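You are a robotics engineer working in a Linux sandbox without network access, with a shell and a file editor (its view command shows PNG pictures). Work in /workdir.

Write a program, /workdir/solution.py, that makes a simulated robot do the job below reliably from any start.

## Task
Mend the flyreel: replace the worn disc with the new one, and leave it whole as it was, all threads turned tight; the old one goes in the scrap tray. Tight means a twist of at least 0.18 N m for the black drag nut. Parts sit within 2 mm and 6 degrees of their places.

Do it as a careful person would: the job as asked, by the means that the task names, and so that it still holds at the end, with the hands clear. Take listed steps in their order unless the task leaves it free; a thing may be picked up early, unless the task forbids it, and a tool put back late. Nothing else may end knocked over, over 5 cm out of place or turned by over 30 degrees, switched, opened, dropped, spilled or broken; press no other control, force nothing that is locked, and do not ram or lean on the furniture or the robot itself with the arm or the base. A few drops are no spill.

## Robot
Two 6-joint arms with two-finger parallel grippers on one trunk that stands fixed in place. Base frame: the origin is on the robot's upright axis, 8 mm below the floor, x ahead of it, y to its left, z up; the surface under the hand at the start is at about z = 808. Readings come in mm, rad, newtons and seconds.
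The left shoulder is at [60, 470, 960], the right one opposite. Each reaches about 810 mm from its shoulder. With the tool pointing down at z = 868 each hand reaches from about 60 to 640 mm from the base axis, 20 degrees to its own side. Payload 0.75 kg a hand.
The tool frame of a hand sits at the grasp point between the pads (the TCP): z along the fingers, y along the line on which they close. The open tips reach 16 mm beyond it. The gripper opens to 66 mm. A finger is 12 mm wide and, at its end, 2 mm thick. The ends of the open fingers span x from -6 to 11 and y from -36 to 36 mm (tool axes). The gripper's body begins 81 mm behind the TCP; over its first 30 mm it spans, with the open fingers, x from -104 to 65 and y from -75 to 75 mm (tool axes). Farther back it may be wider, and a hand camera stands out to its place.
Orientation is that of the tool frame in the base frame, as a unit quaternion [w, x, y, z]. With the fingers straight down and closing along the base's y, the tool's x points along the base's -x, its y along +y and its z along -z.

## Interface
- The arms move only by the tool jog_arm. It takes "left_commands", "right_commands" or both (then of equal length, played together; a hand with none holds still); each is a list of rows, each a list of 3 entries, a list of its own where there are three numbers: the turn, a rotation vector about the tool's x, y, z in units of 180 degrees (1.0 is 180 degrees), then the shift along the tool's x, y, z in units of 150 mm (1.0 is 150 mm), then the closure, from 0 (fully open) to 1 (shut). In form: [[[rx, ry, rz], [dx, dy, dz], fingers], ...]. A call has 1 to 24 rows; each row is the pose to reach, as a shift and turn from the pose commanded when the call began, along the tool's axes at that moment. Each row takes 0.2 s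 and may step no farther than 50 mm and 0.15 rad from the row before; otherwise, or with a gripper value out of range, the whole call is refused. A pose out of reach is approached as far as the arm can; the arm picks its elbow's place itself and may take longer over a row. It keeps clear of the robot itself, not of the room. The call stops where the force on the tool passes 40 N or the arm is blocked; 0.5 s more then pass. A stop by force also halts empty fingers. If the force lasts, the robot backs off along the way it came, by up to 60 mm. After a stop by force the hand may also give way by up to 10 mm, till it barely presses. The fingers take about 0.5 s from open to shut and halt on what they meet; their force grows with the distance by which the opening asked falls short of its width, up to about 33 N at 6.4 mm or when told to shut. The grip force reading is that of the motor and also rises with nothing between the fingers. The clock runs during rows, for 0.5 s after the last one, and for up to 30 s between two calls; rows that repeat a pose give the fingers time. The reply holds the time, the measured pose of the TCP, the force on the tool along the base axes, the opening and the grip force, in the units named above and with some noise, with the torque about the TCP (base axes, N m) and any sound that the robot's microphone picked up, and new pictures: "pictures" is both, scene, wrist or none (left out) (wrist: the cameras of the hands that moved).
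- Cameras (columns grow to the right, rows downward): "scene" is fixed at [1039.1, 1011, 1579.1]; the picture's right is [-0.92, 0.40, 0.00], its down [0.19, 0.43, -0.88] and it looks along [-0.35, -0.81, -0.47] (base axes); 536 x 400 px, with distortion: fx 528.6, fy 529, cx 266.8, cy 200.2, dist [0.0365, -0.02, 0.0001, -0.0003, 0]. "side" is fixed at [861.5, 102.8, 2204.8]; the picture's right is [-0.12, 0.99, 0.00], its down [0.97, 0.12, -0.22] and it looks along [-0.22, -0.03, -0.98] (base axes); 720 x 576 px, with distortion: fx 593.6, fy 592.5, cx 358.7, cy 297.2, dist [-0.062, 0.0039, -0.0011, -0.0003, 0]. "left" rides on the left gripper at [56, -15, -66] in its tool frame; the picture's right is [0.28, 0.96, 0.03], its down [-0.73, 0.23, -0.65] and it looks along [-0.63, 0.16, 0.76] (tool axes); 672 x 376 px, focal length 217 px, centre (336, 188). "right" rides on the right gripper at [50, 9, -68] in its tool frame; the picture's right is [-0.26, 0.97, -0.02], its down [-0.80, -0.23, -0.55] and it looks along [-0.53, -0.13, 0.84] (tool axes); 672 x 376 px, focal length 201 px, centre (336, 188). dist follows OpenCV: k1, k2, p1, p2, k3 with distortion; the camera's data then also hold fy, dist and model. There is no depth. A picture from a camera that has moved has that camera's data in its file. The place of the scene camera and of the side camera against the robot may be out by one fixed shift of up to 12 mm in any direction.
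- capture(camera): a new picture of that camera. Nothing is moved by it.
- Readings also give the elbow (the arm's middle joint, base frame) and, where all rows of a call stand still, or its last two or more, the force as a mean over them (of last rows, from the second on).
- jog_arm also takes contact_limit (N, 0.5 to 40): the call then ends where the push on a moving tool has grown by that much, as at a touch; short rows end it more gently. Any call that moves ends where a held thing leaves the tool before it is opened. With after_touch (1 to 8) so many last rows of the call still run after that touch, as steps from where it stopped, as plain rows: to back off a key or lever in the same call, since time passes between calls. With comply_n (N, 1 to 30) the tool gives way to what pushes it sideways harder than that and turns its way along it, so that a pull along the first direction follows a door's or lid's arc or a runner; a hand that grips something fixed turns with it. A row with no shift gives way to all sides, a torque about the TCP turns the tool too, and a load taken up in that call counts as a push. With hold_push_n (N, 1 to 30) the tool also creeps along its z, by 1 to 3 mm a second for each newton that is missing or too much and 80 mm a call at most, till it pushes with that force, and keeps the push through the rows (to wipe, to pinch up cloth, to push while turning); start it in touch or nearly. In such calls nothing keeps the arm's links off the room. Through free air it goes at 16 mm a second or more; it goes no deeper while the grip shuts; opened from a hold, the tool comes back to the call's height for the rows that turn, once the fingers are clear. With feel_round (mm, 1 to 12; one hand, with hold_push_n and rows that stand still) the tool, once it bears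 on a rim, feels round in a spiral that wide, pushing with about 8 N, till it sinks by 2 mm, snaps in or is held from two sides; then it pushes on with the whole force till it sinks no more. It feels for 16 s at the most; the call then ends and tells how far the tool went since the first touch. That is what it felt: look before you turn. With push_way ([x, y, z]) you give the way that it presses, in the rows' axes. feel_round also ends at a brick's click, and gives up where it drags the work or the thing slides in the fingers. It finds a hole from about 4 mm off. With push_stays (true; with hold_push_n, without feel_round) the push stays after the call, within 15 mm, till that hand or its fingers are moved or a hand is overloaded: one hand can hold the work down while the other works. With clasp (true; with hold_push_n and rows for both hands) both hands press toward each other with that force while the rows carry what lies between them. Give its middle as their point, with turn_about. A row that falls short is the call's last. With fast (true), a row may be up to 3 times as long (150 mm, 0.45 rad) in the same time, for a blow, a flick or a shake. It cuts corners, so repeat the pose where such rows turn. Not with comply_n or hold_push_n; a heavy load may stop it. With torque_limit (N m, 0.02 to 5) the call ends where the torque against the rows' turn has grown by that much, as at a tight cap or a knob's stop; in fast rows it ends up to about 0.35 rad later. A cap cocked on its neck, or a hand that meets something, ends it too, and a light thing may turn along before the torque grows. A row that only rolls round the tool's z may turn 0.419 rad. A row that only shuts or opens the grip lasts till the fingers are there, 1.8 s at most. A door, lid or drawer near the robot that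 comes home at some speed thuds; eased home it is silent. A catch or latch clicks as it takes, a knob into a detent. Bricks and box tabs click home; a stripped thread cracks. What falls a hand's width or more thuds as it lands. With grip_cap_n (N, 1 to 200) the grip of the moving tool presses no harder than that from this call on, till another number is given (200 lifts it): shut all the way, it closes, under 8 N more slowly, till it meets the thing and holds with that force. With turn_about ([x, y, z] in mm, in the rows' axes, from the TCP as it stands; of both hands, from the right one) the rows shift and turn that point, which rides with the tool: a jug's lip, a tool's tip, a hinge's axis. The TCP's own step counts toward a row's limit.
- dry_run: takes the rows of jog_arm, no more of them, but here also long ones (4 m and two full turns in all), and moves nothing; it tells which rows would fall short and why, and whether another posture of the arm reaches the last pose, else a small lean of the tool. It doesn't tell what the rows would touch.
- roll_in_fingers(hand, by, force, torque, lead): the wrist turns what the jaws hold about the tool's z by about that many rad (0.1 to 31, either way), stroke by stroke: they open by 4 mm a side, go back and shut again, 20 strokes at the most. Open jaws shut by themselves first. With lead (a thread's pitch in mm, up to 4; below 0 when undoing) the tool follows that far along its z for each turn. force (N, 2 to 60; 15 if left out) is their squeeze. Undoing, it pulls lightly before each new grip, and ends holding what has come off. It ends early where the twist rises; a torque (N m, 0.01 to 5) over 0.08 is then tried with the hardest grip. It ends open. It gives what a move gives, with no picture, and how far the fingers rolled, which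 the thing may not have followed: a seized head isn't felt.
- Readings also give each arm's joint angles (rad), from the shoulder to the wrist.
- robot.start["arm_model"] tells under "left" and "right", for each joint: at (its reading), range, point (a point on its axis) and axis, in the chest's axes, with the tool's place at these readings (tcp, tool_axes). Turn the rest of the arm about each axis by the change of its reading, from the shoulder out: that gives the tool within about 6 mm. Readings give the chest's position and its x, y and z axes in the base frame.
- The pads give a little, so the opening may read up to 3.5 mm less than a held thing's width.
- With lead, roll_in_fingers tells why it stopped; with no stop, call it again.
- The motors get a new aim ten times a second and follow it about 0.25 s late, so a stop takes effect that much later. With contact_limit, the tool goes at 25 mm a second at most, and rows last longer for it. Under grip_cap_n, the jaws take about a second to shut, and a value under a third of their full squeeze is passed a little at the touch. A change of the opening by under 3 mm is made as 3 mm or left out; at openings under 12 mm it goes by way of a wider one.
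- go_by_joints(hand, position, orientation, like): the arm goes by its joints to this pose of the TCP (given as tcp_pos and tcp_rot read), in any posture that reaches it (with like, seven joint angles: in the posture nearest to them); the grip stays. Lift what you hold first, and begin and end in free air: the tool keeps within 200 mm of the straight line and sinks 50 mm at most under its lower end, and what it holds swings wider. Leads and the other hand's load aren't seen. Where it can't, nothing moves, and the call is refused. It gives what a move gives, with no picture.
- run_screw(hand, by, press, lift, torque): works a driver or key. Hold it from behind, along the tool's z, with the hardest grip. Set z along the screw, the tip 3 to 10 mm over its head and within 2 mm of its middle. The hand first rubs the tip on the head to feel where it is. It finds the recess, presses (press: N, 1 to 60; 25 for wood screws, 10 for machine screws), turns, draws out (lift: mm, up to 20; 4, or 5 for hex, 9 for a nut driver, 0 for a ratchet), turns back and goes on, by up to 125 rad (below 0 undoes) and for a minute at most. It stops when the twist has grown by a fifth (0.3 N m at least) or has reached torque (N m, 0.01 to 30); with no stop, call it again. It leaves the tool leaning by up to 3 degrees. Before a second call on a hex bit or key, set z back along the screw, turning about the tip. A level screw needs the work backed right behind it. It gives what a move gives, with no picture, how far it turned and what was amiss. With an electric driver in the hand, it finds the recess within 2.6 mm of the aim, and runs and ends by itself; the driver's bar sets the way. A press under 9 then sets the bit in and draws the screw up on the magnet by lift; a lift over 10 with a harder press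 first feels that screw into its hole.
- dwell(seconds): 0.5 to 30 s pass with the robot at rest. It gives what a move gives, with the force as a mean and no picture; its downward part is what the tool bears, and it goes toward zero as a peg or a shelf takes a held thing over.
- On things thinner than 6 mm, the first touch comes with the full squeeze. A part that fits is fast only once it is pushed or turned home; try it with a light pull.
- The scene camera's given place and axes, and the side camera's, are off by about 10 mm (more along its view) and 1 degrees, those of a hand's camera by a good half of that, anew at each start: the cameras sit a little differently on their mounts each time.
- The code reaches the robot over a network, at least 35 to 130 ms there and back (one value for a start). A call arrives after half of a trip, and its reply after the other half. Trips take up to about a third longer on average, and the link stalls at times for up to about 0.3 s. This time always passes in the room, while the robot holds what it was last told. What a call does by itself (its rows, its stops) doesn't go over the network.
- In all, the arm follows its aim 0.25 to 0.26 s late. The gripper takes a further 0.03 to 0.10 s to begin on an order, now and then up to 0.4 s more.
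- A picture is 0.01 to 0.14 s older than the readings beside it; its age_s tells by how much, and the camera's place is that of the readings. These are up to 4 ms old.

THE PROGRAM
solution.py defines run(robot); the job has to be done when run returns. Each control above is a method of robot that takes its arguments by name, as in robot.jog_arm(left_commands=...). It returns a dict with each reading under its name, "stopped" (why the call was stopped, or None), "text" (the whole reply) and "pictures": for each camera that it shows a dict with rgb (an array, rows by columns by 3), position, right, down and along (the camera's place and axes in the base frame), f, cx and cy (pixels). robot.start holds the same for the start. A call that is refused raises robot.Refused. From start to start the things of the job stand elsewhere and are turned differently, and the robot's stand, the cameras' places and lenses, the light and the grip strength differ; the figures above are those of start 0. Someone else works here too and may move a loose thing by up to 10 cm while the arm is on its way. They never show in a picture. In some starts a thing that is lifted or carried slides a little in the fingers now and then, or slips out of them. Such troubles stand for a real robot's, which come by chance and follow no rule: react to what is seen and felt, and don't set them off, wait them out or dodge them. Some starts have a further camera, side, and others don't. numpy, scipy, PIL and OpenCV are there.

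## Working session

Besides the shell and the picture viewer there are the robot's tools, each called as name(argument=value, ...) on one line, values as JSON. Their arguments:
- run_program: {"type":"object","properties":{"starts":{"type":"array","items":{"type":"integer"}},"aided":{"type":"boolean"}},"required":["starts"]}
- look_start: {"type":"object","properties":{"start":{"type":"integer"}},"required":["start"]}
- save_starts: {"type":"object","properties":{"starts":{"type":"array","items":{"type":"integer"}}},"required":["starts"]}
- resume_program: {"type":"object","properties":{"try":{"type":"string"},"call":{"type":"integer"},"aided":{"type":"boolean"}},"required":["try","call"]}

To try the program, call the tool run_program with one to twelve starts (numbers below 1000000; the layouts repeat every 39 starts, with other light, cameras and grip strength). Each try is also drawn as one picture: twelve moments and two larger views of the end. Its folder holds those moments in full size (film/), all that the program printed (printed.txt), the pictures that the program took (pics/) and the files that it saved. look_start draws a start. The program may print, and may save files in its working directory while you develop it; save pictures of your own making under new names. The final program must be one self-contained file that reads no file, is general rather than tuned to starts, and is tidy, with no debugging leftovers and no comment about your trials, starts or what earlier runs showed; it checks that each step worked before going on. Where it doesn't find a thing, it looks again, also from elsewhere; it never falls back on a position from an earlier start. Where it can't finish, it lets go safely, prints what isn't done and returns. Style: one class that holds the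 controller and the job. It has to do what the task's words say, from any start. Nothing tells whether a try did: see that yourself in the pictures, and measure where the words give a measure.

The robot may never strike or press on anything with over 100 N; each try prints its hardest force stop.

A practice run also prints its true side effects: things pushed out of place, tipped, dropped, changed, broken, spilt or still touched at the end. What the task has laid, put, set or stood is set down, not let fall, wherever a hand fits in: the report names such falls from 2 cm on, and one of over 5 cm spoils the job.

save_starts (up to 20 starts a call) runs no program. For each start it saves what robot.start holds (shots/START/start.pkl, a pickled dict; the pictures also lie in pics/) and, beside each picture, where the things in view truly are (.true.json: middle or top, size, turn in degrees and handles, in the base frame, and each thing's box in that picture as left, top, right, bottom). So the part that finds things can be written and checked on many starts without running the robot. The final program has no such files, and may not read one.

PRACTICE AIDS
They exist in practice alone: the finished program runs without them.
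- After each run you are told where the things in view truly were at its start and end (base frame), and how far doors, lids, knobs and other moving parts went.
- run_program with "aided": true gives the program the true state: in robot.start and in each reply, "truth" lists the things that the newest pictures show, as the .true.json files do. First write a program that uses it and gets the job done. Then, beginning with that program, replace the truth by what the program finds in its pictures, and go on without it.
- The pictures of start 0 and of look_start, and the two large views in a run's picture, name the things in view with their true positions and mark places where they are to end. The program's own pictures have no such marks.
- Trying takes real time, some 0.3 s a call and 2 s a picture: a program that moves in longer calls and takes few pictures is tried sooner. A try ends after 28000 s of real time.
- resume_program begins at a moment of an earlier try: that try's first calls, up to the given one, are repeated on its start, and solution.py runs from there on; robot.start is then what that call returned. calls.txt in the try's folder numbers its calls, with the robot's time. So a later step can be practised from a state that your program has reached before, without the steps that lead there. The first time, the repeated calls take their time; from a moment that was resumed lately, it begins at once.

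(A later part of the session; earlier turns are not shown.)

```bash
cd /workdir && sed -n 1,36p solution.py; sed -n 388,830p solution.py
```

```text
"""Replace the worn drag disc of a fly reel.

Lengths are in mm, angles in rad, and poses are 4 x 4 matrices in the base frame.
A part's frame lies in the middle of its underside, with z along its bore.
Parts are found by fitting their outlines to the pictures of the hand cameras.
"""
from itertools import permutations, product
from types import SimpleNamespace as Bag

import cv2
import numpy as np
from numpy.linalg import inv, norm
from scipy.optimize import least_squares
from scipy.spatial.transform import Rotation

UP = np.array([0.0, 0.0, 1.0])
DOWN = np.diag([-1.0, 1.0, -1.0])  # tool axes with the fingers pointing down
JOINTS = [0, 1, 3, 4, 5, 6]  # the joint readings that move
PLAY = np.array([2.5, 14, 7, 2, 2, 2]) * 1e-3  # how far friction holds a moving joint behind its aim
SINK = PLAY * [0, 1, 1, 0, 0, 0]  # the aim, less the joints' angles, at which the hand begins to sink
TIP = 15.5  # from the TCP to the fingertips
HAND = 200.0  # from the wrist to the TCP
REACH = 590.0  # from the shoulder to the wrist, short of a straight elbow
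MOST_LEAN = 0.33  # of the fingers, while they carry a part
STROKE = 2.85  # the wrist rolls this far to either side
JIG = 6.0  # thickness of the plate under the reel
SPINDLE = 57.2  # height of the spindle's tip over that plate
NUT_HOME = 47.6  # height of the tight nut over that plate
PITCH = 1.0  # of the nut's thread
TIGHT = 0.25  # N m: the 0.18 that are asked for, and a margin
TRAY = (96, 120, 23)  # the scrap tray's width, length and height
CELL = 2.0  # the map of the bench: size of a cell, and the cells' x and y
MAP = np.stack(np.meshgrid(np.arange(120, 720, CELL), np.arange(-520, 520, CELL)), -1)


# ---------------------------------------------------------------- geometry
    return np.linalg.cholesky(inv(inv(information + 1e-6 * np.eye(6)) + np.diag(np.square(floor)))).T


class ReelMender:
    """Drives the two arms and does the job."""

    def __init__(self, robot):
        self.robot = robot
        self.arms = [self.make_arm("left", 1), self.make_arm("right", -1)]
        self.read(robot.start)
        for arm in self.arms:
            arm.command = arm.pose
            arm.mount = arm.given_mount = inv(arm.pose) @ make_view(robot.start["pictures"][arm.name]).pose
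        self.main = self.busy = self.arms[0]  # the arm nearer to the reel, and the arm at work
        self.bench = 800.0  # height of the bench, rough until the cameras are calibrated
        self.home = None  # the foot of the spindle as it was found
        self.rest = None  # the spool as the main arm first saw it, with x toward the crank knob
        self.tray = None
        self.missing = None  # a part that has to be looked for before the work goes on
        self.friction = 0.0  # of the main arm's last joint, N m
        names = ("reel", "spool", "drag nut", "worn disc", "new disc")
        self.parts = [Bag(name=name, pose=None, fallen=False) for name in names]
        self.reel, self.spool, self.nut, self.worn, self.new = self.parts
        self.set_scale(1.02)

    def make_arm(self, name, side):
        model, chest = self.robot.start["arm_model"][name], np.array(self.robot.start["chest position"])
        axes, points = np.array(model["axis"])[JOINTS], np.array(model["point"])[JOINTS] + chest
        return Bag(name=name, side=side, at=np.array(model["at"])[JOINTS], points=points, shoulder=points[1],
                   axes=axes / norm(axes, axis=1, keepdims=True),
                   home=frame(model["tcp"] + chest, square_axes(model["tool_axes"])),
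                   offset=np.zeros(6),  # true joint angles less their readings
                   sag=np.array([0, 0, -2.5, 0.005 * side, 0.004, 0]),  # where it rests, less its command
                   closure=0.0, held=None, views=[], sightings=[], fingers=None)

    def set_scale(self, scale):
        """Size the parts: outline, grip (width, TCP height), seat on the spindle, start of the bore, plainest rings."""
        self.scale = scale
        lengths = ("radius", "height", "width", "grasp", "seat", "bore", "ring_height", "rings")
        sizes = [(housing_shape, 49, SPINDLE, 7, 30, 0, 0, 11, [49]),
                 (spool_shape, 45.5, 46, 30.4, 45, 9, 13, 27.7, [45.3]),
                 (nut_shape, 13.5, 18.2, 26, 21.7, 52.3, 0, 13, [14]),
                 (worn_shape, 34, 16, 20, 20.8, 4, 0, 4, [32.3, 16.1]),
                 (disc_shape, 34, 16, 20, 20.8, 4, 0, 4, [32.3, 16.1])]
        for part, (form, *values) in zip(self.parts, sizes):
            part.form = form(scale)
            for length, value in zip(lengths, values):
                setattr(part, length, scale * np.array(value))

    # ------------------------------------------------------------ motion

    def read(self, reply):
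        """Take in the readings; the tool's pose sharpens the rounded joint angles."""
        self.reply = reply
        weight = 1 / np.repeat([0.08, 0.001], 3)
        for arm in self.arms:
            joints = np.array(reply[arm.name + "_joint angles"])[JOINTS]
            pose, jacobian = forward(arm, joints)
            axes = Rotation.from_quat(np.roll(reply[arm.name + "_tcp_rot"], -1)).as_matrix()
            error, jacobian = weight * gap(pose, frame(reply[arm.name + "_tcp_pos"], axes)), weight[:, None] * jacobian
            arm.joints = joints + np.linalg.solve(jacobian.T @ jacobian + np.eye(6) / 5e-4 ** 2, jacobian.T @ error)
            arm.pose = forward(arm, arm.joints + arm.offset)[0]
            arm.width = reply[arm.name + "_width"]

    def jog(self, arm, motions, **options):
        """Play rows of shifts and turns; False if the call was cut short."""
        rows = [[list(motion[3:] / np.pi), list(motion[:3] / 150), arm.closure] for motion in motions]
        self.read(self.robot.jog_arm(**{arm.name + "_commands": rows}, **options))
        stopped = self.reply["stopped"] or ""
        arm.command = forward(arm, arm.joints)[0] if stopped else arm.command @ step(motions[-1])
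        if arm.held and ("left the tool" in stopped or arm.width < arm.held.width / 2):
            part, arm.held = arm.held, None
            self.missing, part.pose, part.fallen = part, self.resting(part, arm.pose @ part.in_hand), True
            raise InterruptedError(f"the {part.name} slipped out of the fingers")
        if "left the tool" in stopped:
            raise InterruptedError("the fingers slid off")
        return not stopped

    def steer(self, arm, aims, touch=False):
        """Give the joints one aim after another; in free air, learn how the arm sags. False if cut short."""
        poses, expected = [arm.command], arm.joints
        for aim in aims:
            expected, last, pose = expected.clip(aim - PLAY, aim + PLAY), poses[-1], forward(arm, aim)[0]
            row = twist(inv(last) @ frame(pose[:3, 3] - arm.sag[:3], rot(-arm.sag[3:]) @ pose[:3, :3]))
            count = 1 + int(max(norm(row[:3]) / 45, norm(row[3:]) / 0.14))
            poses += [last @ step(row * (k + 1) / count) for k in range(count)]
        for k in range(1, len(poses), 24):
            if not self.jog(arm, [twist(inv(arm.command) @ pose) for pose in poses[k:k + 24]]):
                return False
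        if not touch:
            surprise = (arm.joints - expected).clip(-0.02, 0.02)
            arm.sag += forward(arm, arm.joints)[1] @ (surprise * [0.4, 0.17, 0.17, 0.5, 0.3, 0.5])
        return True

    def follow(self, arm, path, touch=False, lead=1.0):
        """Go through joint angles, each aim led by that share of the joint's play, or downward for a touch."""
        last, lag, aims = arm.joints, np.zeros(6), []
        for joints in path:
            last, lag = joints, np.where(np.abs(joints - last) > 3e-4, np.sign(joints - last) * lead * PLAY, lag)
            aims.append(joints + np.where(touch * SINK, SINK, lag))
        return self.steer(arm, aims, touch)

    def move(self, arm, goal, pace=25.0, touch=False):
        """Go in a straight line, by pace mm a row; a goal beyond the arm's reach is drawn in."""
        start, origin = arm.joints + arm.offset, arm.pose[:3, 3]
        while stretch(arm, goal) > REACH + 13:
            goal = frame((arm.shoulder - goal[:3, 3]) * [0.002, 0.002, 0]) @ goal
        heading = bearing(goal[:3, 3] - arm.shoulder)
        swing = wrap(heading - bearing(origin - arm.shoulder)) * arm.axes[0, 2]
        roll = wrap(bearing(-goal[:, 0]) - heading) * self.spin(arm)
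        end = inverse(arm, goal, np.r_[start[0] + swing, start[1:5], roll])
        count = 1 + int(max(norm(goal[:3, 3] - origin) / pace, (norm(end[3:] - start[3:]) + abs(swing)) / 0.12,
                            norm(gap(arm.pose, goal)[3:]) / 0.09))
        path = []
        for share in np.arange(1, count + 1) / count:
            joints = start + share * (end - start)
            pose = frame(origin + share * (goal[:3, 3] - origin), forward(arm, joints)[0][:3, :3])
            path.append(inverse(arm, pose, joints) - arm.offset)
        return self.follow(arm, path, touch)

    @staticmethod
    def spin(arm):
        """1 if the last joint turns a hand that points down anticlockwise, else -1."""
        return -np.sign(arm.axes[5] @ arm.home[:3, 2])

    def settle(self, arm, goal, across=0.9, along=2.0):
        """Close in on a pose, by the wrist where that will do, since it sticks least; the bounds widen as it goes."""
        def near(pose, share):
            error = gap(pose, goal) / share
            return norm(error[:2]) < across and abs(error[2]) < along and norm(error[3:]) < 0.028

        for share in np.linspace(0.85, 1.8, 9):
            if near(arm.pose, share):
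                break
            if norm(gap(arm.pose, goal) / np.repeat([12, 0.07], 3)) > 1:
                self.move(arm, goal, 10)
                continue
            for frozen in ((0, 1, 2), (1, 2), (1,), ()):
                joints = inverse(arm, goal, arm.joints + arm.offset, frozen, 40)
                if near(forward(arm, joints)[0], 0.7 * share):
                    break
            self.follow(arm, [joints - arm.offset], lead=0.8)

    def lower(self, arm, goal, push=1):
        """Go down to a pose or onto what is in the way; returns the height that is left."""
        for more in (0, 3, 6):
            self.move(arm, raised(goal, -push - more), 5, touch=True)
            if not 1.2 < arm.pose[2, 3] - goal[2, 3] < 9 - more:
                break
        return arm.pose[2, 3] - goal[2, 3]

    def rise(self, arm, height):
        """Go straight up till the TCP is that high."""
        goal = raised(arm.pose, height + 3 - arm.pose[2, 3])
        for _ in range(3):
            if arm.pose[2, 3] < height - 2:
                self.move(arm, goal, 8)

    def travel(self, arm, goal):
        """Go to a pose over the top of all that lies between."""
        start, way = arm.pose[:2, 3], (goal - arm.pose)[:2, 3]
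        top = self.bench + 36
        for part in self.parts:
            if part.pose is not None and part is not arm.held:
                nearest = start + way * np.clip((part.pose[:2, 3] - start) @ way / (way @ way + 1e-9), 0, 1)
                if norm(part.pose[:2, 3] - nearest) < part.radius + 55:
                    top = max(top, part.pose[2, 3] + part.height)
        height = top + 11 + (norm(arm.held.in_hand[:3, 3]) if arm.held else TIP + 8)
        self.rise(arm, height)
        if abs(self.wrist(arm)) > 1:
            self.roll(arm, -self.wrist(arm))
        over = raised(goal, max(height - goal[2, 3], 0))
        if not (self.move(arm, over) or self.move(arm, over, 10)):
            raise InterruptedError(f"the {arm.name} arm was stopped on its way")
        if height > goal[2, 3] + 2:
            self.settle(arm, over, 3, 8)
            self.move(arm, goal, 10)

    def roll(self, arm, angle, pace=0.35, push=0.0, **options):
        """Turn the last joint alone, anticlockwise as seen from above, and push on by some mm; False if cut short."""
        return self.jog(arm, np.linspace(0, np.r_[0, 0, push, 0, 0, -angle], 2 + int(abs(angle) / pace))[1:], **options)

    def wrist(self, arm):
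        return arm.joints[5] * self.spin(arm)

    def grip(self, arm, width):
        """Set the opening; before letting go, take the strain out of the joints without lifting."""
        if arm.closure == 1:
            self.steer(arm, [arm.joints + SINK / 2], touch=True)
        arm.held, arm.closure = None, float(np.clip(1 - width / 66, 0, 1))
        self.jog(arm, [np.zeros(6)])

    def park(self, arm):
        goal = frame([230, 400 * arm.side, self.bench + 270], DOWN)
        if norm(gap(arm.pose, goal)[:3]) > 40:
            self.travel(arm, goal)

    def call_in(self, arm):
        """Make room for an arm."""
        self.park(self.arms[arm is self.arms[0]])
        self.busy = arm

    # ------------------------------------------------------------ seeing

    def look(self, arm):
        view = make_view(self.robot.capture(camera=arm.name)["pictures"][arm.name])
        view.arm, view.joints = arm, inverse(arm, view.pose @ inv(arm.given_mount), arm.joints)
        view.pose = forward(arm, view.joints + arm.offset)[0] @ arm.mount
        mask_fingers(view, arm.mount, arm.width)
        return view

    def survey(self, arm, out=130):
        """Look over this arm's half of the bench from high up."""
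        self.call_in(arm)
        arm.views = []
        for x, lean in ((250, 0.0), (350, 0.09), (400, 0.31)):
            self.travel(arm, frame([x, out * arm.side, self.bench + 280], rot([0, -lean, 0]) @ DOWN))
            if arm.closure:
                self.grip(arm, 66)
            arm.views.append(self.look(arm))
        shades = np.concatenate([redness(view.lab)[view.clear > 0] for view in arm.views])
        arm.red_level = np.percentile(shades, 80) + 11

    @staticmethod
    def fit(view, form, pose, across, height, lean, turns=((0, 0, 0),)):
        """Fit a shape whose pose is known within these bounds."""
        expected = inv(view.pose) @ pose
        start = search(view, expected, form, grid(across, height), turns)
        doubt = [across, across, height, lean, lean, 0.2]
        found = refine(view, start, form, doubt, frame(expected[:3, 3], start[:3, :3]))
        found.relative, found.pose = found.pose, view.pose @ found.pose
        return found

    def find_knob(self, view, pose):
        """The spool's pose turned by whole holes so that its x points at the black crank knob."""
        poses = [pose @ frame(axes=rot(k * np.pi / 6 * UP)) for k in range(12)]
        knob = self.scale * circle(2, 35, 6, 37.6)[:, :3]
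        places = pixels(view, np.array([apply(inv(view.pose) @ turned, knob) for turned in poses]))
        colours = sample(view.lab, places).mean(1)
        shade = colours[:, 0] + norm(colours[:, 1:], axis=1) + 200 * (sample(view.clear, places).min(1) < 0.9)
        return poses[shade.argmin()] if shade.min() < 50 else pose

    def scan(self, views, part, *heights):
        """The best match for a part that lies anywhere in these views at about one of these heights."""
        turns = np.outer(np.radians(np.arange(-15, 15, 5)) if part is self.spool else [0], UP)
        doubt = 10 if part is self.spool else 1
        twins = [other.pose for other in self.parts
                 if other is not part and other.pose is not None and other.width == part.width]
        best = Bag(merit=0.55, pose=None)
        for view, height in product(views, heights):
            for place in round_things(view, height + part.ring_height, part.rings, 4):
                found = self.fit(view, part.form, frame([*place, height]), 6, doubt, 0.03, turns)
                found.merit, found.view = found.share * min(1, found.seen / 0.8), view
                if found.merit > best.merit and all(norm(twin[:2, 3] - place) > 30 for twin in twins):
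                    best = found
        if part is self.spool and best.pose is not None:
            return self.find_knob(best.view, best.pose)
        return best.pose

    def surveys(self):
        """The last views of the bench, then new ones from other places."""
        for out in (None, 130, 20, 260):
            for arm in self.arms if out else ():
                self.survey(arm, out)
            yield self.arms[0].views + self.arms[1].views

    def hunt(self, part):
        """Search the whole bench for a part."""
        for count, views in enumerate(self.surveys()):
            pose = self.scan(views, part, self.bench + 5 * (part is self.spool)) if count or part.pose is None else None
            if pose is not None:
                part.pose = pose
                return
        raise RuntimeError(f"the {part.name} is nowhere to be seen")

    def hunt_tray(self):
        for count, views in enumerate(self.surveys()):
            found = match_tray(views, self.bench)
            if found.share > 0.6 and found.seen > 0.5 and (count or self.tray is None):
                self.tray = found.pose
                return
        raise RuntimeError("the scrap tray is nowhere to be seen")

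    def calibrate(self, arm):
        """Look at the spool from several sides, and at the fingers, to learn where camera and hand truly are."""
        self.call_in(arm)
        pictures = []
        for roll, lean, back, side in ((0, 0.35, 120, 0), (1, 0.26, 80, -25), (1.75, 0.44, 85, 0),
                                       (0, 0.52, 80, 30), (-0.9, 0.17, 72, 10), (-1.75, 0.35, 85, 0)):
            flange = apply(self.spool.pose, self.spool.ring_height * UP)
            poses = [posture(arm, flange, lean + more, roll * arm.side)
                     @ frame([-8, -side * arm.side, -back - 60 * more]) for more in np.arange(0, 0.6, 0.05)]
            self.move(arm, next((pose for pose in poses if stretch(arm, pose) < REACH - 10), poses[-1]))
            view = self.look(arm)
            pictures.append(view.rgb)
            turns = np.outer(np.radians([-10, -5, 0, 5, 10]), UP)
            found = self.fit(view, self.spool.form, self.spool.pose, 15 if arm.sightings else 51, 12, 0.1, turns)
            found = self.fit(view, self.spool.form, found.pose, 3, 5, 0.1)
            if found.share > 0.6 and found.seen > 0.5:
                found.relative[:3, 3] /= self.scale
                weight = weights(found.information, np.repeat([0.3, 0.003], 3))
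                arm.sightings.append((view.joints, found.relative, weight))
                self.adjust()
        if len(arm.sightings) < 4:
            raise InterruptedError(f"the {arm.name} camera did not make out the spool")
        still = np.dstack([np.median(pictures, 0).max(2)] * 3)
        view = make_view(dict(self.robot.start["pictures"][arm.name], rgb=still))
        view.pose = arm.mount
        found = self.fit(view, finger_shape(), np.eye(4), 4, 6, 0.007)
        if found.share > 0.6:
            arm.fingers = (found.relative, weights(found.information, [0.3, 0.3, 0.5, 0.005, 0.005, 0.005]))
            self.adjust()

    def adjust(self):
        """Find the joints' offsets, the cameras' mounts and the spool's pose and size that suit all sightings."""
        doubt = np.r_[[0.01, 0.008, 0.012, 0.03, 0.03, 0.06, 4, 4, 7, 0.007, 0.007, 0.007] * 2, 60, 60, 60, 0.3, 0.03]
        origin = upright(self.spool.pose)

        def misfit(guess):
            values, errors = guess * doubt, [guess]
            self.spool.pose, self.scale = origin @ step(np.r_[values[24:27], 0, 0, values[27]]), 1.02 + values[28]
            for arm, own in zip(self.arms, values[:24].reshape(2, 12)):
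                arm.offset, arm.mount = own[:6], arm.given_mount @ step(own[6:])
                for joints, relative, weight in arm.sightings:
                    camera = forward(arm, joints + arm.offset)[0] @ arm.mount
                    seen = camera @ frame(relative[:3, 3] * self.scale, relative[:3, :3])
                    errors.append(weight @ twist(inv(seen) @ self.spool.pose))
                if arm.fingers:
                    errors.append(arm.fingers[1] @ twist(inv(arm.mount @ arm.fingers[0])))
            return np.concatenate(errors)

        misfit(least_squares(misfit, np.zeros(29), method="lm", max_nfev=150).x)
        self.set_scale(self.scale)
        self.read(self.reply)
        for view in self.arms[0].views + self.arms[1].views:
            view.pose = forward(view.arm, view.joints + view.arm.offset)[0] @ view.arm.mount

    def measure(self, view, part, across=9):
        """Renew a part's pose from a close view; False if it is not there."""
        turns = np.outer(np.radians([-10, -5, 0, 5, 10, 15]) if part is self.spool else [0], UP)
        height, lean = (0.3, 0.003) if part is self.nut else (4, 0.015)
        found = self.fit(view, part.form, upright(part.pose), across, height, lean, turns)
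        if found.share > 0.5 and found.seen > 0.4:
            part.pose = found.pose
            return True
        return False

    def hover(self, arm, point):
        """Go over a point with the empty hand and look down."""
        self.call_in(arm)
        self.travel(arm, posture(arm, point, least_lean(arm, point)))
        if arm.closure:
            self.grip(arm, 66)
        return self.look(arm)

    def look_around(self, arm, place):
        """Views to all sides from over a place."""
        point, views = np.r_[place[:2], self.bench + 160], []
        self.travel(arm, posture(arm, point, least_lean(arm, point)))
        for roll in (2, -2, 0):
            self.roll(arm, roll - self.wrist(arm))
            views.append(self.look(arm))
        return views

    def locate(self, arm, part):
        """Look at a part from close by; if it is not there, find it and return False."""
        view = self.hover(arm, part.pose[:3, 3] + (part.grasp + 50) * UP)
        if self.measure(view, part):
            if part is self.spool:
                part.pose = self.find_knob(view, part.pose)
            return True
        pose = self.scan(self.look_around(arm, part.pose[:3, 3]), part, self.bench, part.pose[2, 3])
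        if pose is None:
            self.hunt(part)
        else:
            part.pose = pose
        return False

    def sight_reel(self, view):
        """Renew the reel's pose, by the spool if that covers it."""
        part = self.spool if self.on_spindle(self.spool) else self.reel
        if not self.measure(view, part):
            self.missing = part
            raise InterruptedError(f"the {part.name} is not where it was")
        self.reel.pose = part.pose @ frame(-part.seat * UP)

    def gauge_nut(self, view):
        """The height of the nut on the spindle, as it would be on a reel of nominal size; NaN if it is not on it."""
        self.sight_reel(view)
        rim = Bag(edges=self.nut.form.edges[:70], solids=self.nut.form.solids, knurled=True)
        foot = inv(view.pose) @ self.reel.pose
        foot = foot @ frame(axes=rot(bearing(inv(foot)[:, 3]) * UP))
        found = max((refine(view, foot @ frame(height * self.scale * UP), rim, [0.02, 0.5, 3, 1e-3, 1e-3, 1e-3])
                     for height in np.arange(47, 58, 2)), key=lambda entry: entry.share)
        colours = sample(view.lab, pixels(view, apply(found.pose, self.scale * circle(7, 18, 12)[:, :3]))[None])[0]
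        if found.share < 0.3 or np.median(norm(colours[:, 1:], axis=1)) > 20:
            return np.nan
        self.nut.pose = view.pose @ found.pose
        return (inv(self.reel.pose) @ self.nut.pose)[2, 3] / self.scale

    def on_spindle(self, part):
        return norm((part.pose - self.reel.pose)[:2, 3]) < 9

    def in_tray(self, places, margin):
        return (np.abs((places - self.tray[:2, 3]) @ self.tray[:2, :2]) < np.array(TRAY[:2]) / 2 + margin).all(-1)

    def resting(self, part, pose):
        """Where a part comes to rest if it is let go at this pose."""
        if norm((pose - self.reel.pose)[:2, 3]) < 9:
            return frame(apply(self.reel.pose, part.seat * UP), upright(pose)[:3, :3])
        return frame([*pose[:2, 3], self.bench + 4 * self.in_tray(pose[:2, 3], 0)], upright(pose)[:3, :3])

    def place_of(self, part):
        """Where a part has been put: on the "reel", in the "tray", on the "bench", or None of these."""
        if part.fallen:
            return None
        if self.on_spindle(part):
            return "reel" if (part.pose - self.home)[2, 3] < part.seat + (4 if part is self.spool else 12) else None
        if self.in_tray(part.pose[:2, 3], part.radius):
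            return "tray" if self.in_tray(part.pose[:2, 3], -25) else None
        return "bench" if norm((part.pose - self.home)[:2, 3]) > self.reel.radius + part.radius else None

    # ------------------------------------------------------------ planning

    def lean_for(self, arm, part, places, spare=0):
        """The lean that lets an arm lift a part clear at these places, with so much reach to spare."""
        height = self.home[2, 3] + SPINDLE * self.scale + 12 + part.grasp
        return least_lean(arm, np.insert(places, 2, height, -1), REACH + (10 if part is self.nut else -spare))

    def carriers(self, part, target):
        """The arm that takes a part to its target, or the two that pass it on by way of the bench."""
        ends = np.array([part.pose[:2, 3], {"tray": self.tray, "reel": self.home, "bench": part.pose}[target][:2, 3]])
        leans = np.array([self.lean_for(arm, part, ends) + 1e-4 * (norm(ends - arm.shoulder[:2], axis=1) - 600)
                          for arm in self.arms])
        if part is self.nut and (target == "reel" or self.on_spindle(part)):
            leans[int(self.main is self.arms[0]), 1] = 9
        if leans.max(1).min() < MOST_LEAN or leans[:, 0].argmin() == leans[:, 1].argmin():
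            return [self.arms[leans.max(1).argmin()]]
        return [self.arms[k] for k in leans.argmin(0)]

    def free_spot(self, part, arms):
        """A place on the bare bench that these arms reach, and that leaves room for the parts still to come."""
        rough = rough_cells(self.arms[0].views + self.arms[1].views, self.bench) | self.in_tray(MAP, 6)
```

```bash
cd /workdir && sed -n 828,1244p solution.py; ls runs | grep ^039; cat runs/039_start4022/printed.txt; tail -50 runs/039_start4022/calls.txt | cut -c1-200
```

```text
    def free_spot(self, part, arms):
        """A place on the bare bench that these arms reach, and that leaves room for the parts still to come."""
        rough = rough_cells(self.arms[0].views + self.arms[1].views, self.bench) | self.in_tray(MAP, 6)
        room = CELL * cv2.distanceTransform((~rough).astype(np.uint8), cv2.DIST_L2, 5) + 3
        away = norm(MAP - self.home[:2, 3], axis=2)
        _, areas = cv2.connectedComponents((room > 22).astype(np.uint8))
        room *= np.isin(areas, areas[(away < 140) & (areas > 0)]) & (away > 95)
        wants = [(part, arms)]
        for other, target in zip(self.parts, ("reel", "bench", "bench", "tray", "reel")):
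            if other is not part:
                room = np.minimum(room, norm(MAP - other.pose[:2, 3], axis=2) - max(other.radius, 25))
                needed = self.carriers(other, target)
                if len(needed) == 2 or target == "bench" and self.on_spindle(other):
                    wants.append((other, needed))
        best = Bag(merit=-np.inf)
        for order in permutations(wants):
            left, total = room, 0
            for other, needed in order:
                spare = left - max(other.radius, 28)
                merit = np.interp(spare, [-50, 2, 16], [-5000, 0, 120]) - away
                for arm in needed:
                    lean = self.lean_for(arm, other, MAP) * (2 if other is self.nut else 1)
                    merit -= np.interp(lean, [0, 0.2, MOST_LEAN, 1], [0, 40, 130, 5000])
                    merit -= 10 * np.maximum(280 - norm(MAP - arm.shoulder[:2], axis=2), 0)
                cell = np.unravel_index(merit.argmax(), merit.shape)
                left = np.minimum(left, norm(MAP - MAP[cell], axis=2) - max(other.radius, 25))
                total += merit[cell]
                if other is part:
                    place, clear = np.r_[MAP[cell], self.bench], spare[cell]
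            if total > best.merit:
                best = Bag(merit=total, place=place, clear=clear)
        if best.clear < -5:
            raise InterruptedError(f"there is no room on the bench for the {part.name}")
        return best.place

    # ------------------------------------------------------------ handling

    def grasp(self, arm, part, lean):
        """From over a part, take it between the fingers."""
        self.grip(arm, part.width + 14)
        goal = posture(arm, apply(part.pose, (part.grasp + 6 * lean) * UP), lean)
        self.move(arm, raised(goal, 20), 12)
        self.settle(arm, raised(goal, 20), 1.5, 4)
        if not self.measure(self.look(arm), part, 4):
            raise InterruptedError(f"the {part.name} is no longer under the hand")
        goal[:3, 3] = apply(part.pose, (part.grasp + 6 * lean) * UP)
        goal[:2, 3] -= 9 * goal[:2, 2]
        self.move(arm, goal, 6)
        self.shut_on(arm, part, goal)
        self.measure(self.look(arm), part, 3)
        arm.held, part.in_hand, part.fallen = part, inv(arm.pose) @ part.pose, False

    def shut_on(self, arm, part, goal):
        """Bring the open fingers to rest at a pose round a part, and shut them on it."""
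        for _ in range(7):
            self.settle(arm, goal, 1.2, 1.7)
            self.steer(arm, [arm.joints])
            if norm(gap(arm.pose, goal)[:3] / [2.6, 2.6, 3.4]) > 1:
                continue
            self.grip(arm, 0)
            if abs(arm.width - part.width + 0.8) < 2.4 and abs(gap(arm.pose, goal)[2]) < 6:
                part.in_hand = inv(arm.pose) @ part.pose
                part.in_hand[1, 3] = 0
                part.pose = arm.pose @ part.in_hand
                return
            empty = arm.width < part.width / 2
            self.grip(arm, max(arm.width, part.width) + 14)
            if empty:
                break
        raise InterruptedError(f"the fingers missed the {part.name}")

    def check_hold(self, arm):
        """See how the held part sits in the fingers by now; returns the view, with the part masked."""
        part, view = arm.held, self.look(arm)
        height, lean = (0.4, 0.005) if part is self.nut else (2, 0.02)
        found = self.fit(view, part.form, arm.pose @ part.in_hand, 1, height, lean)
        if found.share < 0.75:
            swings = np.outer(np.arange(-4, 5) * 0.08, part.in_hand[1, :3])
            slid = self.fit(view, part.form, arm.pose @ part.in_hand, 7, 8, 0.1, swings)
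            found = slid if slid.share > found.share + 0.1 else found
        if found.share < 0.45:
            raise InterruptedError(f"the {part.name} has slid in the fingers")
        part.in_hand = inv(arm.pose) @ found.pose
        return view

    @staticmethod
    def holding_at(arm, place):
        """The tool's pose that has the held part at a place, as upright as the arm's reach allows."""
        hand = inv(arm.held.in_hand)
        hand = frame(axes=rot(-bearing(-hand[:, 0]) * UP)) @ hand
        for lean in np.arange(0, 0.3, 0.01):
            pose = frame(place, rot(bearing(place - arm.shoulder) * UP) @ rot([0, -lean, 0])) @ hand
            if stretch(arm, pose) < REACH + 13:
                break
        return pose

    def release(self, arm):
        part = arm.held
        part.pose = upright(arm.pose @ part.in_hand)
        self.grip(arm, part.width + 14)

    def set_down(self, arm, place):
        """Stand the held part at a place."""
        self.travel(arm, self.holding_at(arm, place + 40 * UP))
        self.check_hold(arm)
        self.settle(arm, self.holding_at(arm, place + 30 * UP), 2, 6)
        if self.lower(arm, self.holding_at(arm, place), 5) > 6:
            raise InterruptedError(f"something is in the way under the {arm.held.name}")
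        self.release(arm)

    def lay_in_tray(self, arm):
        """Set the held disc into the tray, wherever that stands by now."""
        def past_disc(views):
            for view in views:
                rim = apply(inv(arm.mount) @ arm.held.in_hand, circle(arm.held.radius + 3, 0, 24)[:, :3])
                cv2.fillConvexPoly(view.clear, pixels(view, rim).round().astype(np.int32), 0)
            return match_tray(views, self.bench, self.tray)

        for _ in range(3):
            self.travel(arm, self.holding_at(arm, self.tray[:3, 3] + 75 * UP))
            found = past_disc([self.check_hold(arm)])
            if found.share < 0.7 or found.seen < 0.08 or norm(gap(self.tray, found.pose)[:2]) > 9:
                found = past_disc(self.look_around(arm, self.tray[:3, 3]))
                if found.share < 0.6 or found.seen < 0.3:
                    break
            moved, self.tray = norm(gap(self.tray, found.pose)[:2]), found.pose
            if moved <= 9:
                return self.set_down(arm, self.tray[:3, 3] + 4 * UP)
        self.empty_hand()
        self.hunt_tray()

    def draw_off(self, arm):
        """Slide the held part up the spindle in short steps that keep the reel in the middle of its jig."""
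        part, clear = arm.held, SPINDLE * self.scale + 1
        for _ in range(10):
            height = (arm.pose @ part.in_hand - self.home)[2, 3]
            if height > clear:
                break
            self.move(arm, self.holding_at(arm, self.home[:3, 3] + min(height + 11, clear + 3) * UP), 4)

    def slide_down(self, arm, mouth):
        """Lower the held part from where its bore meets the spindle; False if it sticks on the way."""
        part = arm.held
        if part is self.nut:
            place = mouth + (part.seat - SPINDLE * self.scale) * UP
            return self.lower(arm, self.holding_at(arm, place), 4) < 5 and self.is_caught()
        places = [mouth - 10 * UP] + [self.home[:3, 3] + (part.seat + height) * UP for height in (23 - part.bore, 0)]
        return all(self.lower(arm, self.holding_at(arm, place)) < 4 for place in places)

    def thread_on(self, arm):
        """Put the held part on the spindle, as far down as it goes without turning."""
        part, length = arm.held, SPINDLE * self.scale
        self.travel(arm, self.holding_at(arm, self.home[:3, 3] + (length + 12) * UP))
        for miss in [np.zeros(3)] * 2 + list(circle(2.2, 0, 6)[:, :3]):
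            view = self.check_hold(arm)
            if part is self.nut:
                self.sight_reel(view)
            mouth = np.r_[apply(self.reel.pose, length * UP)[:2], self.home[2, 3] + length - part.bore] + miss
            over = self.holding_at(arm, mouth + 6 * UP)
            if tilt(over @ part.in_hand) > 0.05:
                break
            self.settle(arm, over, 0.8, 2.5)
            if self.slide_down(arm, mouth):
                return self.release(arm)
            self.draw_off(arm)
        raise InterruptedError(f"the {part.name} does not go onto the spindle")

    def carry(self, part, target):
        """Take a part one leg of its way to the "bench", the "tray" or the "reel"."""
        arms = self.carriers(part, target)
        arm, target = arms[0], target if len(arms) == 1 else "bench"
        if target == "bench":
            self.survey(arm)
            goal = self.free_spot(part, arms)
        elif target == "reel":
            self.sight_reel(self.hover(arm, self.home[:3, 3] + 105 * UP))
            goal = self.home[:3, 3]
        else:
            goal = self.tray[:3, 3]
        if part is self.nut and self.on_spindle(part):
            self.unscrew()
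        elif self.locate(arm, part):
            needed, easy = (self.lean_for(arm, part, [part.pose[:2, 3], goal[:2]], spare).max() for spare in (0, 25))
            self.grasp(arm, part, max(needed, min(easy, 0.25)))
            if self.on_spindle(part):
                self.draw_off(arm)
        else:
            return
        if target == "bench":
            self.set_down(arm, goal)
        elif target == "reel":
            self.thread_on(arm)
        else:
            self.lay_in_tray(arm)

    def bring(self, part, target):
        """Carry a part till it is seen at its target."""
        for _ in range(8):
            if self.place_of(part) != target:
                self.carry(part, target)
            elif self.locate(self.busy, part) and self.place_of(part) == target:
                return
        raise InterruptedError(f"the {part.name} does not get to the {target}")

    def set_straight(self):
        """Turn the crank knob back to where it was found; once the nut is on, shift the reel back in its jig too."""
        arm, spool, whole = self.main, self.spool, self.on_spindle(self.nut)
        within = 1.2 if whole else 9
        for _ in range(4):
            if not self.locate(arm, spool):
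                raise InterruptedError("the spool is not on the reel")
            error = gap(spool.pose, self.rest)
            if abs(error[5]) < 0.05 and norm(error[:2]) < within:
                return
            if whole and abs(error[5]) > 0.17:  # farther than the jig lets the reel turn
                break
            self.grasp(arm, spool, least_lean(arm, apply(spool.pose, 65 * UP)))
            self.roll(arm, np.clip(error[5], -2.5, 2.5), 0.2)
            spool.pose = arm.pose @ spool.in_hand
            for _ in range(4):
                if not self.measure(self.look(arm), spool, 3) or norm(gap(spool.pose, self.rest)[:2]) < within / 2:
                    break
                goal = frame([*gap(spool.pose, self.rest)[:2], 0]) @ arm.pose
                self.follow(arm, [inverse(arm, goal, arm.joints + arm.offset, (0, 1, 2), 40) - arm.offset], lead=0.8)
            self.release(arm)
        print("Not done: the reel does not stand quite as it was found.")

    # ------------------------------------------------------------ the nut's thread

    def nut_height(self, view):
        height = self.gauge_nut(view)
        if np.isnan(height):
            self.locate(self.main, self.nut)
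            raise InterruptedError("the drag nut was not seen on the spindle")
        return height

    def nudge(self, angle, push=0.0):
        """Roll the wrist a little; returns the torque against that."""
        self.roll(self.main, angle, 0.14 if push else 0.35, push)
        return -np.sign(angle) * self.reply[self.main.name + "_ft_torque"][2] - self.friction

    def is_caught(self):
        """Whether the gripped nut sits on the start of its thread, where it won't turn back."""
        caught = any(self.nudge(0.06) > 0.12 for _ in range(4))
        self.roll(self.main, -0.07)
        return caught

    def reach_nut(self):
        """Bring the open fingers down round the nut on the spindle."""
        arm = self.main
        self.nut_height(self.hover(arm, self.home[:3, 3] + 105 * UP))
        self.friction += np.mean([self.nudge(angle) for angle in (0.15, -0.15) * 3])
        self.grip(arm, self.nut.width + 14)
        place = apply(self.nut.pose, self.nut.grasp * UP)
        self.settle(arm, posture(arm, place + 20 * UP, least_lean(arm, place + 20 * UP)), 1.5, 4)
        self.settle(arm, posture(arm, place + 2 * UP, least_lean(arm, place, REACH + 8)), 2, 4)

    def grip_nut(self, roll):
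        """With the open fingers round the nut, roll back, grip anew and bear down; returns the nut's height."""
        arm = self.main
        if norm((arm.pose - self.nut.pose)[:2, 3]) > 5:
            self.reach_nut()
        self.roll(arm, roll - self.wrist(arm))
        height = self.nut_height(self.look(arm))
        place = np.r_[(self.nut.pose + self.home)[:2, 3] / 2, self.nut.pose[2, 3] + self.nut.grasp]
        goal = posture(arm, place, least_lean(arm, place, REACH + 8), roll + arm.offset[5] * self.spin(arm))
        self.shut_on(arm, self.nut, goal)
        self.move(arm, raised(goal, arm.pose[2, 3] - place[2] - 4), touch=True)
        return height

    def loosen(self):
        """Ease the gripped nut back in short steps; True once it turns lightly."""
        felt = [self.nudge(0.15)]
        for _ in range(6):
            felt.append(self.nudge(0.15))
            if max(felt[-2:]) < 0.1 or len(felt) > 3 and min(felt[-3:]) > 0.27:
                break
        return max(felt[-2:]) < 0.1

    def comes_off(self, level):
        """Pull the nut up from the level where it was gripped; True if that leaves the reel behind."""
        arm, floor = self.main, self.reel.pose[2, 3]
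        goal = frame([*(self.home + arm.pose - arm.pose @ self.nut.in_hand)[:2, 3], level], arm.pose[:3, :3])
        for lift in (6, 13, 17, 21):
            self.settle(arm, raised(goal, lift), 2, 2)
            self.sight_reel(self.look(arm))
            lifted = arm.pose[2, 3] - level - PITCH
            if self.reel.pose[2, 3] - floor > max(0.4 * lifted, 1.2):
                break
            if lifted > 10:
                return True
        self.lower(arm, raised(goal, PITCH))
        return False

    def unscrew(self):
        """Turn the nut, stroke by stroke, till it comes off in the fingers."""
        arm, height = self.main, 0
        self.reach_nut()
        for _ in range(14):
            before, height, level = height, self.grip_nut(-STROKE), arm.pose[2, 3]
            turns = self.loosen() if height < NUT_HOME + 1.2 else height < 51 or not self.is_caught()
            if turns:
                self.roll(arm, STROKE - self.wrist(arm), torque_limit=0.15)
            if height > (53.3 if turns and height > before + PITCH / 2 else 51) and self.comes_off(level):
                arm.held, self.nut.fallen = self.nut, False
                return
            self.grip(arm, self.nut.width + 14)
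        raise InterruptedError("the drag nut does not come loose")

    def pull_tight(self):
        """Turn the gripped nut on in short steps, pressing the reel into its jig; returns the torque reached."""
        angle, felt, firm = 0.1, np.zeros(2), 0
        while felt[-2:].mean() < TIGHT and firm < 8 and self.wrist(self.main) - angle > -STROKE:
            felt = np.r_[felt, self.nudge(-angle, 3 / firm if felt[-1] > 0.09 else 0)]
            angle = min(1.5 * angle, np.clip(1.2 * (TIGHT - felt[-1]), 0.06, 0.3))
            firm += felt[-1] > 0.09
        return (felt[1:] + felt[:-1]).max() / 2

    def tighten(self):
        """Run the nut down till a turn is left, and pull it tight."""
        arm, enough = self.main, TIGHT
        self.reach_nut()
        for _ in range(14):
            loose = 2 * np.pi * (self.grip_nut(STROKE) - NUT_HOME - 1) / PITCH
            if loose > 0:
                self.roll(arm, -min(loose, 2 * STROKE), torque_limit=0.15)
            felt = self.pull_tight()
            self.grip(arm, self.nut.width + 14)
            if felt > enough:
                if self.nut_height(self.hover(arm, self.home[:3, 3] + 105 * UP)) < NUT_HOME + 1.2:
                    return print(f"The drag nut is tight: {felt:.2f} N m.")
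                self.bring(self.nut, "bench")
                raise InterruptedError("the drag nut went on askew")
            if felt > 0.13:
                enough = max(enough - 0.02, TIGHT - 0.04)
        raise InterruptedError("the drag nut does not get tight")

    # ------------------------------------------------------------ the job

    def get_bearings(self):
        """Find the reel, calibrate both arms on it, and find the new disc and the tray."""
        self.spool.pose = None
        for arm in self.arms:
            self.survey(arm)
            arm.sightings = []
        self.hunt(self.spool)
        for arm in self.arms[::-1]:
            self.calibrate(arm)
        self.home = self.reel.pose = raised(self.spool.pose, -self.spool.seat)
        self.bench = self.home[2, 3] - JIG
        self.main = min(self.arms, key=lambda arm: norm(arm.shoulder - self.home[:3, 3]))
        self.nut.pose, self.worn.pose = raised(self.home, self.nut.seat), raised(self.home, self.worn.seat)
        self.hunt(self.new)
        self.hunt_tray()
        if not self.locate(self.main, self.spool):
            raise InterruptedError("the spool is not where it was")
        self.rest = self.spool.pose

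    def fasten(self):
        self.bring(self.nut, "reel")
        self.tighten()

    def empty_hand(self):
        """Put down whatever the working hand holds, and open it."""
        arm = self.busy
        if arm.held and norm(gap(arm.pose @ arm.held.in_hand, raised(self.home, arm.held.seat))[:3]) < 6:
            self.release(arm)
        if arm.held:
            try:
                place = self.free_spot(arm.held, [arm])
                self.travel(arm, self.holding_at(arm, place + 30 * UP))
                self.lower(arm, self.holding_at(arm, place), 5)
                self.release(arm)
            except InterruptedError as trouble:
                print(f"While putting a part aside: {trouble}")
        if arm.closure == 1 and arm.width > 5 and not arm.held:
            self.grip(arm, arm.width + 14)

    def persist(self, action, *arguments):
        """Do a step; after a trouble, begin it again with an empty hand."""
        for _ in range(6):
            try:
                if self.missing:
                    self.locate(self.busy, self.missing)
                    self.missing = None
                return action(*arguments)
            except (InterruptedError, self.robot.Refused) as trouble:
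                print(f"Trouble: {trouble}")
                self.empty_hand()
        raise RuntimeError("the same step went wrong again and again")

    def run(self):
        steps = [("find the things", self.get_bearings),
                 ("take the drag nut off", self.bring, self.nut, "bench"),
                 ("take the spool off", self.bring, self.spool, "bench"),
                 ("put the worn disc into the scrap tray", self.bring, self.worn, "tray"),
                 ("put the new disc on", self.bring, self.new, "reel"),
                 ("put the spool back", self.bring, self.spool, "reel"),
                 ("turn the spool as it was", self.set_straight),
                 ("put the drag nut back and tighten it", self.fasten),
                 ("set the reel straight in its jig", self.set_straight)]
        try:
            while steps:
                self.persist(*steps[0][1:])
                steps.pop(0)
            print("The reel is mended.")
        except (RuntimeError, ValueError, cv2.error, self.robot.Refused) as trouble:
            print(f"Given up: {trouble}. Not done: " + "; ".join(entry[0] for entry in steps))
        try:
            self.empty_hand()
            self.park(self.busy)
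        except (InterruptedError, self.robot.Refused) as trouble:
            print(f"The hands are not clear: {trouble}")


def run(robot):
    ReelMender(robot).run()
039_start4017
039_start4018
039_start4019
039_start4020
039_start4021
039_start4022
039_start4023
039_start4024
039_start4025
039_start4026
039_start4027
039_start4041
The drag nut is tight: 0.27 N m.
Not done: the reel does not stand quite as it was found.
The reel is mended.
488 552.7 s jog_arm
489 553.5 s jog_arm
490 554.4 s jog_arm
491 556.4 s jog_arm
492 557.2 s jog_arm
493 558.1 s jog_arm
494 558.2 s capture
495 559.2 s jog_arm
496 560.4 s jog_arm
497 560.4 s capture
498 561.8 s jog_arm
499 562.6 s jog_arm
500 564.0 s jog_arm
501 564.1 s capture
502 564.9 s jog_arm
503 564.9 s capture
504 565.7 s jog_arm
505 565.8 s capture
506 566.6 s jog_arm
507 566.6 s capture
508 567.4 s jog_arm
509 567.5 s capture
510 568.3 s jog_arm
511 569.1 s jog_arm
512 569.9 s jog_arm
513 571.9 s jog_arm
514 572.6 s jog_arm
515 573.6 s jog_arm
516 573.6 s capture
517 574.6 s jog_arm
518 575.9 s jog_arm
519 576.8 s jog_arm
520 576.8 s capture
521 578.2 s jog_arm
522 579.1 s jog_arm
523 580.6 s jog_arm
524 580.6 s capture
525 581.7 s jog_arm
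526 581.8 s capture
527 582.6 s jog_arm
528 582.6 s capture
529 583.4 s jog_arm
530 583.4 s capture
531 584.2 s jog_arm
532 584.3 s capture
533 585.1 s jog_arm
534 586.1 s jog_arm
535 587.0 s jog_arm
536 589.0 s jog_arm
537 593.2 s jog_arm
```

```bash
cd /workdir && cat mk.sh; cat show.sh; cat dev/trace.py 2>/dev/null | head -120; ls dev; cat dev/sum.py; ls runs/039_start4022
```

```text
cd /workdir
case "$1" in
final) cat dev/head.py dev/body.py > solution.py;;
exp) cat dev/head.py dev/body.py dev/trace.py dev/resume.py dev/exp.py > solution.py;;
*) cat dev/head.py dev/body.py dev/trace.py > solution.py;;
esac
python -c "import solution"
# show.sh run from to [all]
awk -v a=$2 -v b=$3 '/^\[/{n=substr($1,2)+0} n>=a && n<=b' /workdir/runs/$1/out.txt | if [ -n "$4" ]; then cat; else grep -v "fit()\|survey(\|locate(\|-> None $\|^.[0-9]* [0-9]*s.  *grasp"; fi | sed 's/ F \[[^]]*\]//; s/InterruptedError//; s/  */ /g' | awk '/nudge/{printf "%s ", $4; next} {print}' | cut -c1-170


# ======== development tracing
import sys as _sys, pickle as _pickle, time as _time, traceback as _tb
np.set_printoptions(suppress=True, linewidth=250, precision=1)
def _s(x):
    if isinstance(x, Bag):
        if hasattr(x, 'share'): return 'share %.2f seen %.2f %s tilt %.1f' % (x.share, x.seen, x.pose[:3, 3], np.degrees(tilt(x.pose)))
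        return getattr(x, 'name', '.')
    if isinstance(x, np.ndarray): return str(x[:3, 3]) if x.shape == (4, 4) else str(x) if x.size < 7 else '..'
    if isinstance(x, (float, np.floating)): return '%.2f' % x
    if isinstance(x, (list, tuple)): return '..'
    return str(x)
_fits = []; _depth = [0]; _quiet = [0]
def _wrap(name, before=False, after=None):
    f = getattr(ReelMender, name, None)
    if f is None: return
    static = isinstance(ReelMender.__dict__[name], staticmethod)
    def g(self, *a, **k):
        head = '%s%s(%s)' % (' ' * _depth[0], name, '' if name == 'fit' else ', '.join(map(_s, a)))
        if before: print('[%d %.0fs]' % (self.robot.n, self.reply['time']), head, flush=True)
        _depth[0] += 1; _quiet[0] += name == 'scan'
        try: r = f(*a, **k) if static else f(self, *a, **k)
        except Exception as e:
            if not getattr(e, 'told', 0): print('[%d]' % self.robot.n, head, '!!!', repr(e)); e.told = 1; _truth(self)
            raise
        finally: _depth[0] -= 1; _quiet[0] -= name == 'scan'
        if name == 'fit' and _quiet[0]: return r
        if name == 'fit': _fits.append((self.robot.n, next((p.name for p in self.parts if p.form is a[1]), 'fingers'), a[2:], r.pose, r.share, _sys._getframe(1).f_code.co_name))
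        if after or not before: print('[%d]' % self.robot.n, head, '->', _s(r), after(self, *a) if after else '')
        return r
    setattr(ReelMender, name, g)
def _truth(self, *a):
    if 'truth' not in self.robot.start: return ''
    o = []
    for t in self.robot.capture(camera='side').get('truth', []):
        if any(n in t['name'] for n in ('disc', 'gold', 'nut', 'fly reel', 'tray')) and 'centre' in t and 'tilt' in t:
            o.append('%s %d,%d,%d y%d t%d' % ((t['name'].split()[0 if 'disc' in t['name'] else -1],) + tuple(t['centre']) + (t['yaw'], t['tilt'])))
    print('      TRUE', '; '.join(o)); return ''
def _arm(self, arm, *a): return 'at %s w %.1f F %s' % (arm.pose[:3, 3], arm.width, self.reply[arm.name + '_ft_force'])
def _cal(self, *a): return 'scale %.3f spool %s ' % (self.scale, self.spool.pose[:3, 3]) + ' '.join('%s %s' % (np.degrees(x.offset), x.sag * [1, 1, 1, 1e3, 1e3, 1e3]) for x in self.arms)
for _n in ('carry', 'unscrew', 'tighten', 'empty_hand', 'set_straight'): _wrap(_n, True, _truth)
for _n in ('survey', 'hunt', 'hunt_tray', 'thread_on', 'set_down', 'lay_in_tray', 'locate', 'turn_over', 'look_around'): _wrap(_n, True)
for _n in ('fit', 'scan', 'free_spot', 'gauge_nut', 'nudge', 'loosen', 'is_caught', 'pull_tight'): _wrap(_n)
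for _n in ('lower', 'draw_off'): _wrap(_n, False, _arm)
_wrap('calibrate', False, _cal)
_wrap('comes_off', False, lambda s, *a: _arm(s, s.main))
_wrap('sight_reel', False, lambda s, *a: '%s tcp %.1f tilt %.1f' % (_s(s.reel.pose - s.home), s.busy.pose[2, 3], np.degrees(tilt(s.reel.pose))))
_wrap('grasp', True, lambda s, arm, part, *a: 'w %.1f in hand %s' % (arm.width, _s(part.in_hand)))
_wrap('check_hold', False, lambda s, arm: '%s %s' % (_s(arm.held.in_hand), np.degrees(arm.held.in_hand[:2, 2])))
_wrap('grip_nut', False, lambda s, *a: _arm(s, s.main) + ' lean %s' % np.degrees(s.main.pose[:2, 2]))
_mt = match_tray
def match_tray(*a):
    r = _mt(*a); print('   tray', _s(r)); return r
class _Rec:
    def __init__(s, robot): s._r = robot; s.start = robot.start; s.Refused = robot.Refused; s.log = [('start', {}, robot.start)]; s.n = 0
    def __getattr__(s, name):
        def f(**k):
            o = getattr(s._r, name)(**k); s.n += 1
            s.log.append((name, k, dict(o, pictures={c: dict(p, rgb=cv2.imencode('.png', p['rgb'])[1]) for c, p in (o.get('pictures') or {}).items() if c != 'side'})))
            ex = [l for l in o['text'].split('\n') if not l.startswith(('left_', 'right_', 'chest', 'time', 'taken', 'stopped')) and 'joints allow' not in l and 'stops so far' not in l]
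            if ex or o['stopped']: print('[%d] ##' % s.n, name, o['stopped'], ex)
            return o
        return f
def run(robot):
    out = _sys.stdout; _sys.stdout = open('out.txt', 'w', buffering=1); robot = _Rec(robot); t0 = _time.time()
    try: ReelMender(robot).run()
    except Exception: _tb.print_exc(file=_sys.stdout); print('CRASH', file=out)
    finally:
        print('real', _time.time() - t0, 'cpu', _time.process_time()); _pickle.dump(robot.log, open('log.pkl', 'wb')); _pickle.dump(_fits, open('fits.pkl', 'wb'))
__pycache__
a.py
b.py
body.py
body_030.py
body_032.py
body_033.py
body_034.py
body_035.py
body_037.py
c.py
calls.py
cmds.py
common.py
d.py
dv.py
dv2.py
dv3.py
dv4.py
dv5.py
dv6.py
dv7.py
e.py
ed.py
exp.py
f.py
fake.py
fin.py
final_037.py
final_039.py
ft.py
g.py
geo.py
h.py
head.py
head_035.py
head_037.py
job1.py
kin.py
lag.py
lag2.py
mkviews.py
mot.py
off.py
pics.py
rec.py
resume.py
sag2.py
sag3.py
sag4.py
sagfit.py
state010.pkl
sum.py
t.pkl
t1.py
t2.pkl
t2.py
t3.py
tq.py
tr1.py
tr2.py
trace.py
vis.py
x1.py
yaws.py
import sys,re,glob
for d in sorted(glob.glob('/workdir/runs/%s*'%sys.argv[1])):
    L=open(d+'/out.txt').read().split('\n');T='\n'.join(L)
    f=lambda p:re.findall(p,T)
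    print('==',d.split('/')[-1],*f(r'calibrate\(left\) -> None scale (\S+)')[-1:],'real',*f(r'real (\d+)'),'| nut',' '.join('%.1f'%float(x) for x in f(r'grip_nut\(\S+\) -> (\S+)')[:22]),'|',' '.join('%s:%s%s'%(a[0],p.split()[0 if 'disc' in p else -1],l[1:].replace('.00','')) for a,p,l in f(r'grasp\((\w+), ([\w ]+), (\S+)\) ->')[:10]))
    seen={}
    for i,x in enumerate(L):
        if '!!!' in x or '##' in x or x.startswith(('Given','The d','While','Traceback')) or 'look_around' in x:
            n=re.match(r'\[(\d+)',x); k=re.sub(r'InterruptedError|; the commanded.*?one|\[[^]]*\]|[\d.]+ N(?! m)','',x); k=re.sub(r' +',' ',k)[:110]
            seen.setdefault(k,[]).append(n[1] if n else '')
    for k,v in list(seen.items())[:8]: print('  ',k,'@',','.join(v[:4]),'x%d'%len(v) if len(v)>4 else '')
calls.txt
film
film.png
pics
printed.txt
solution.py
```

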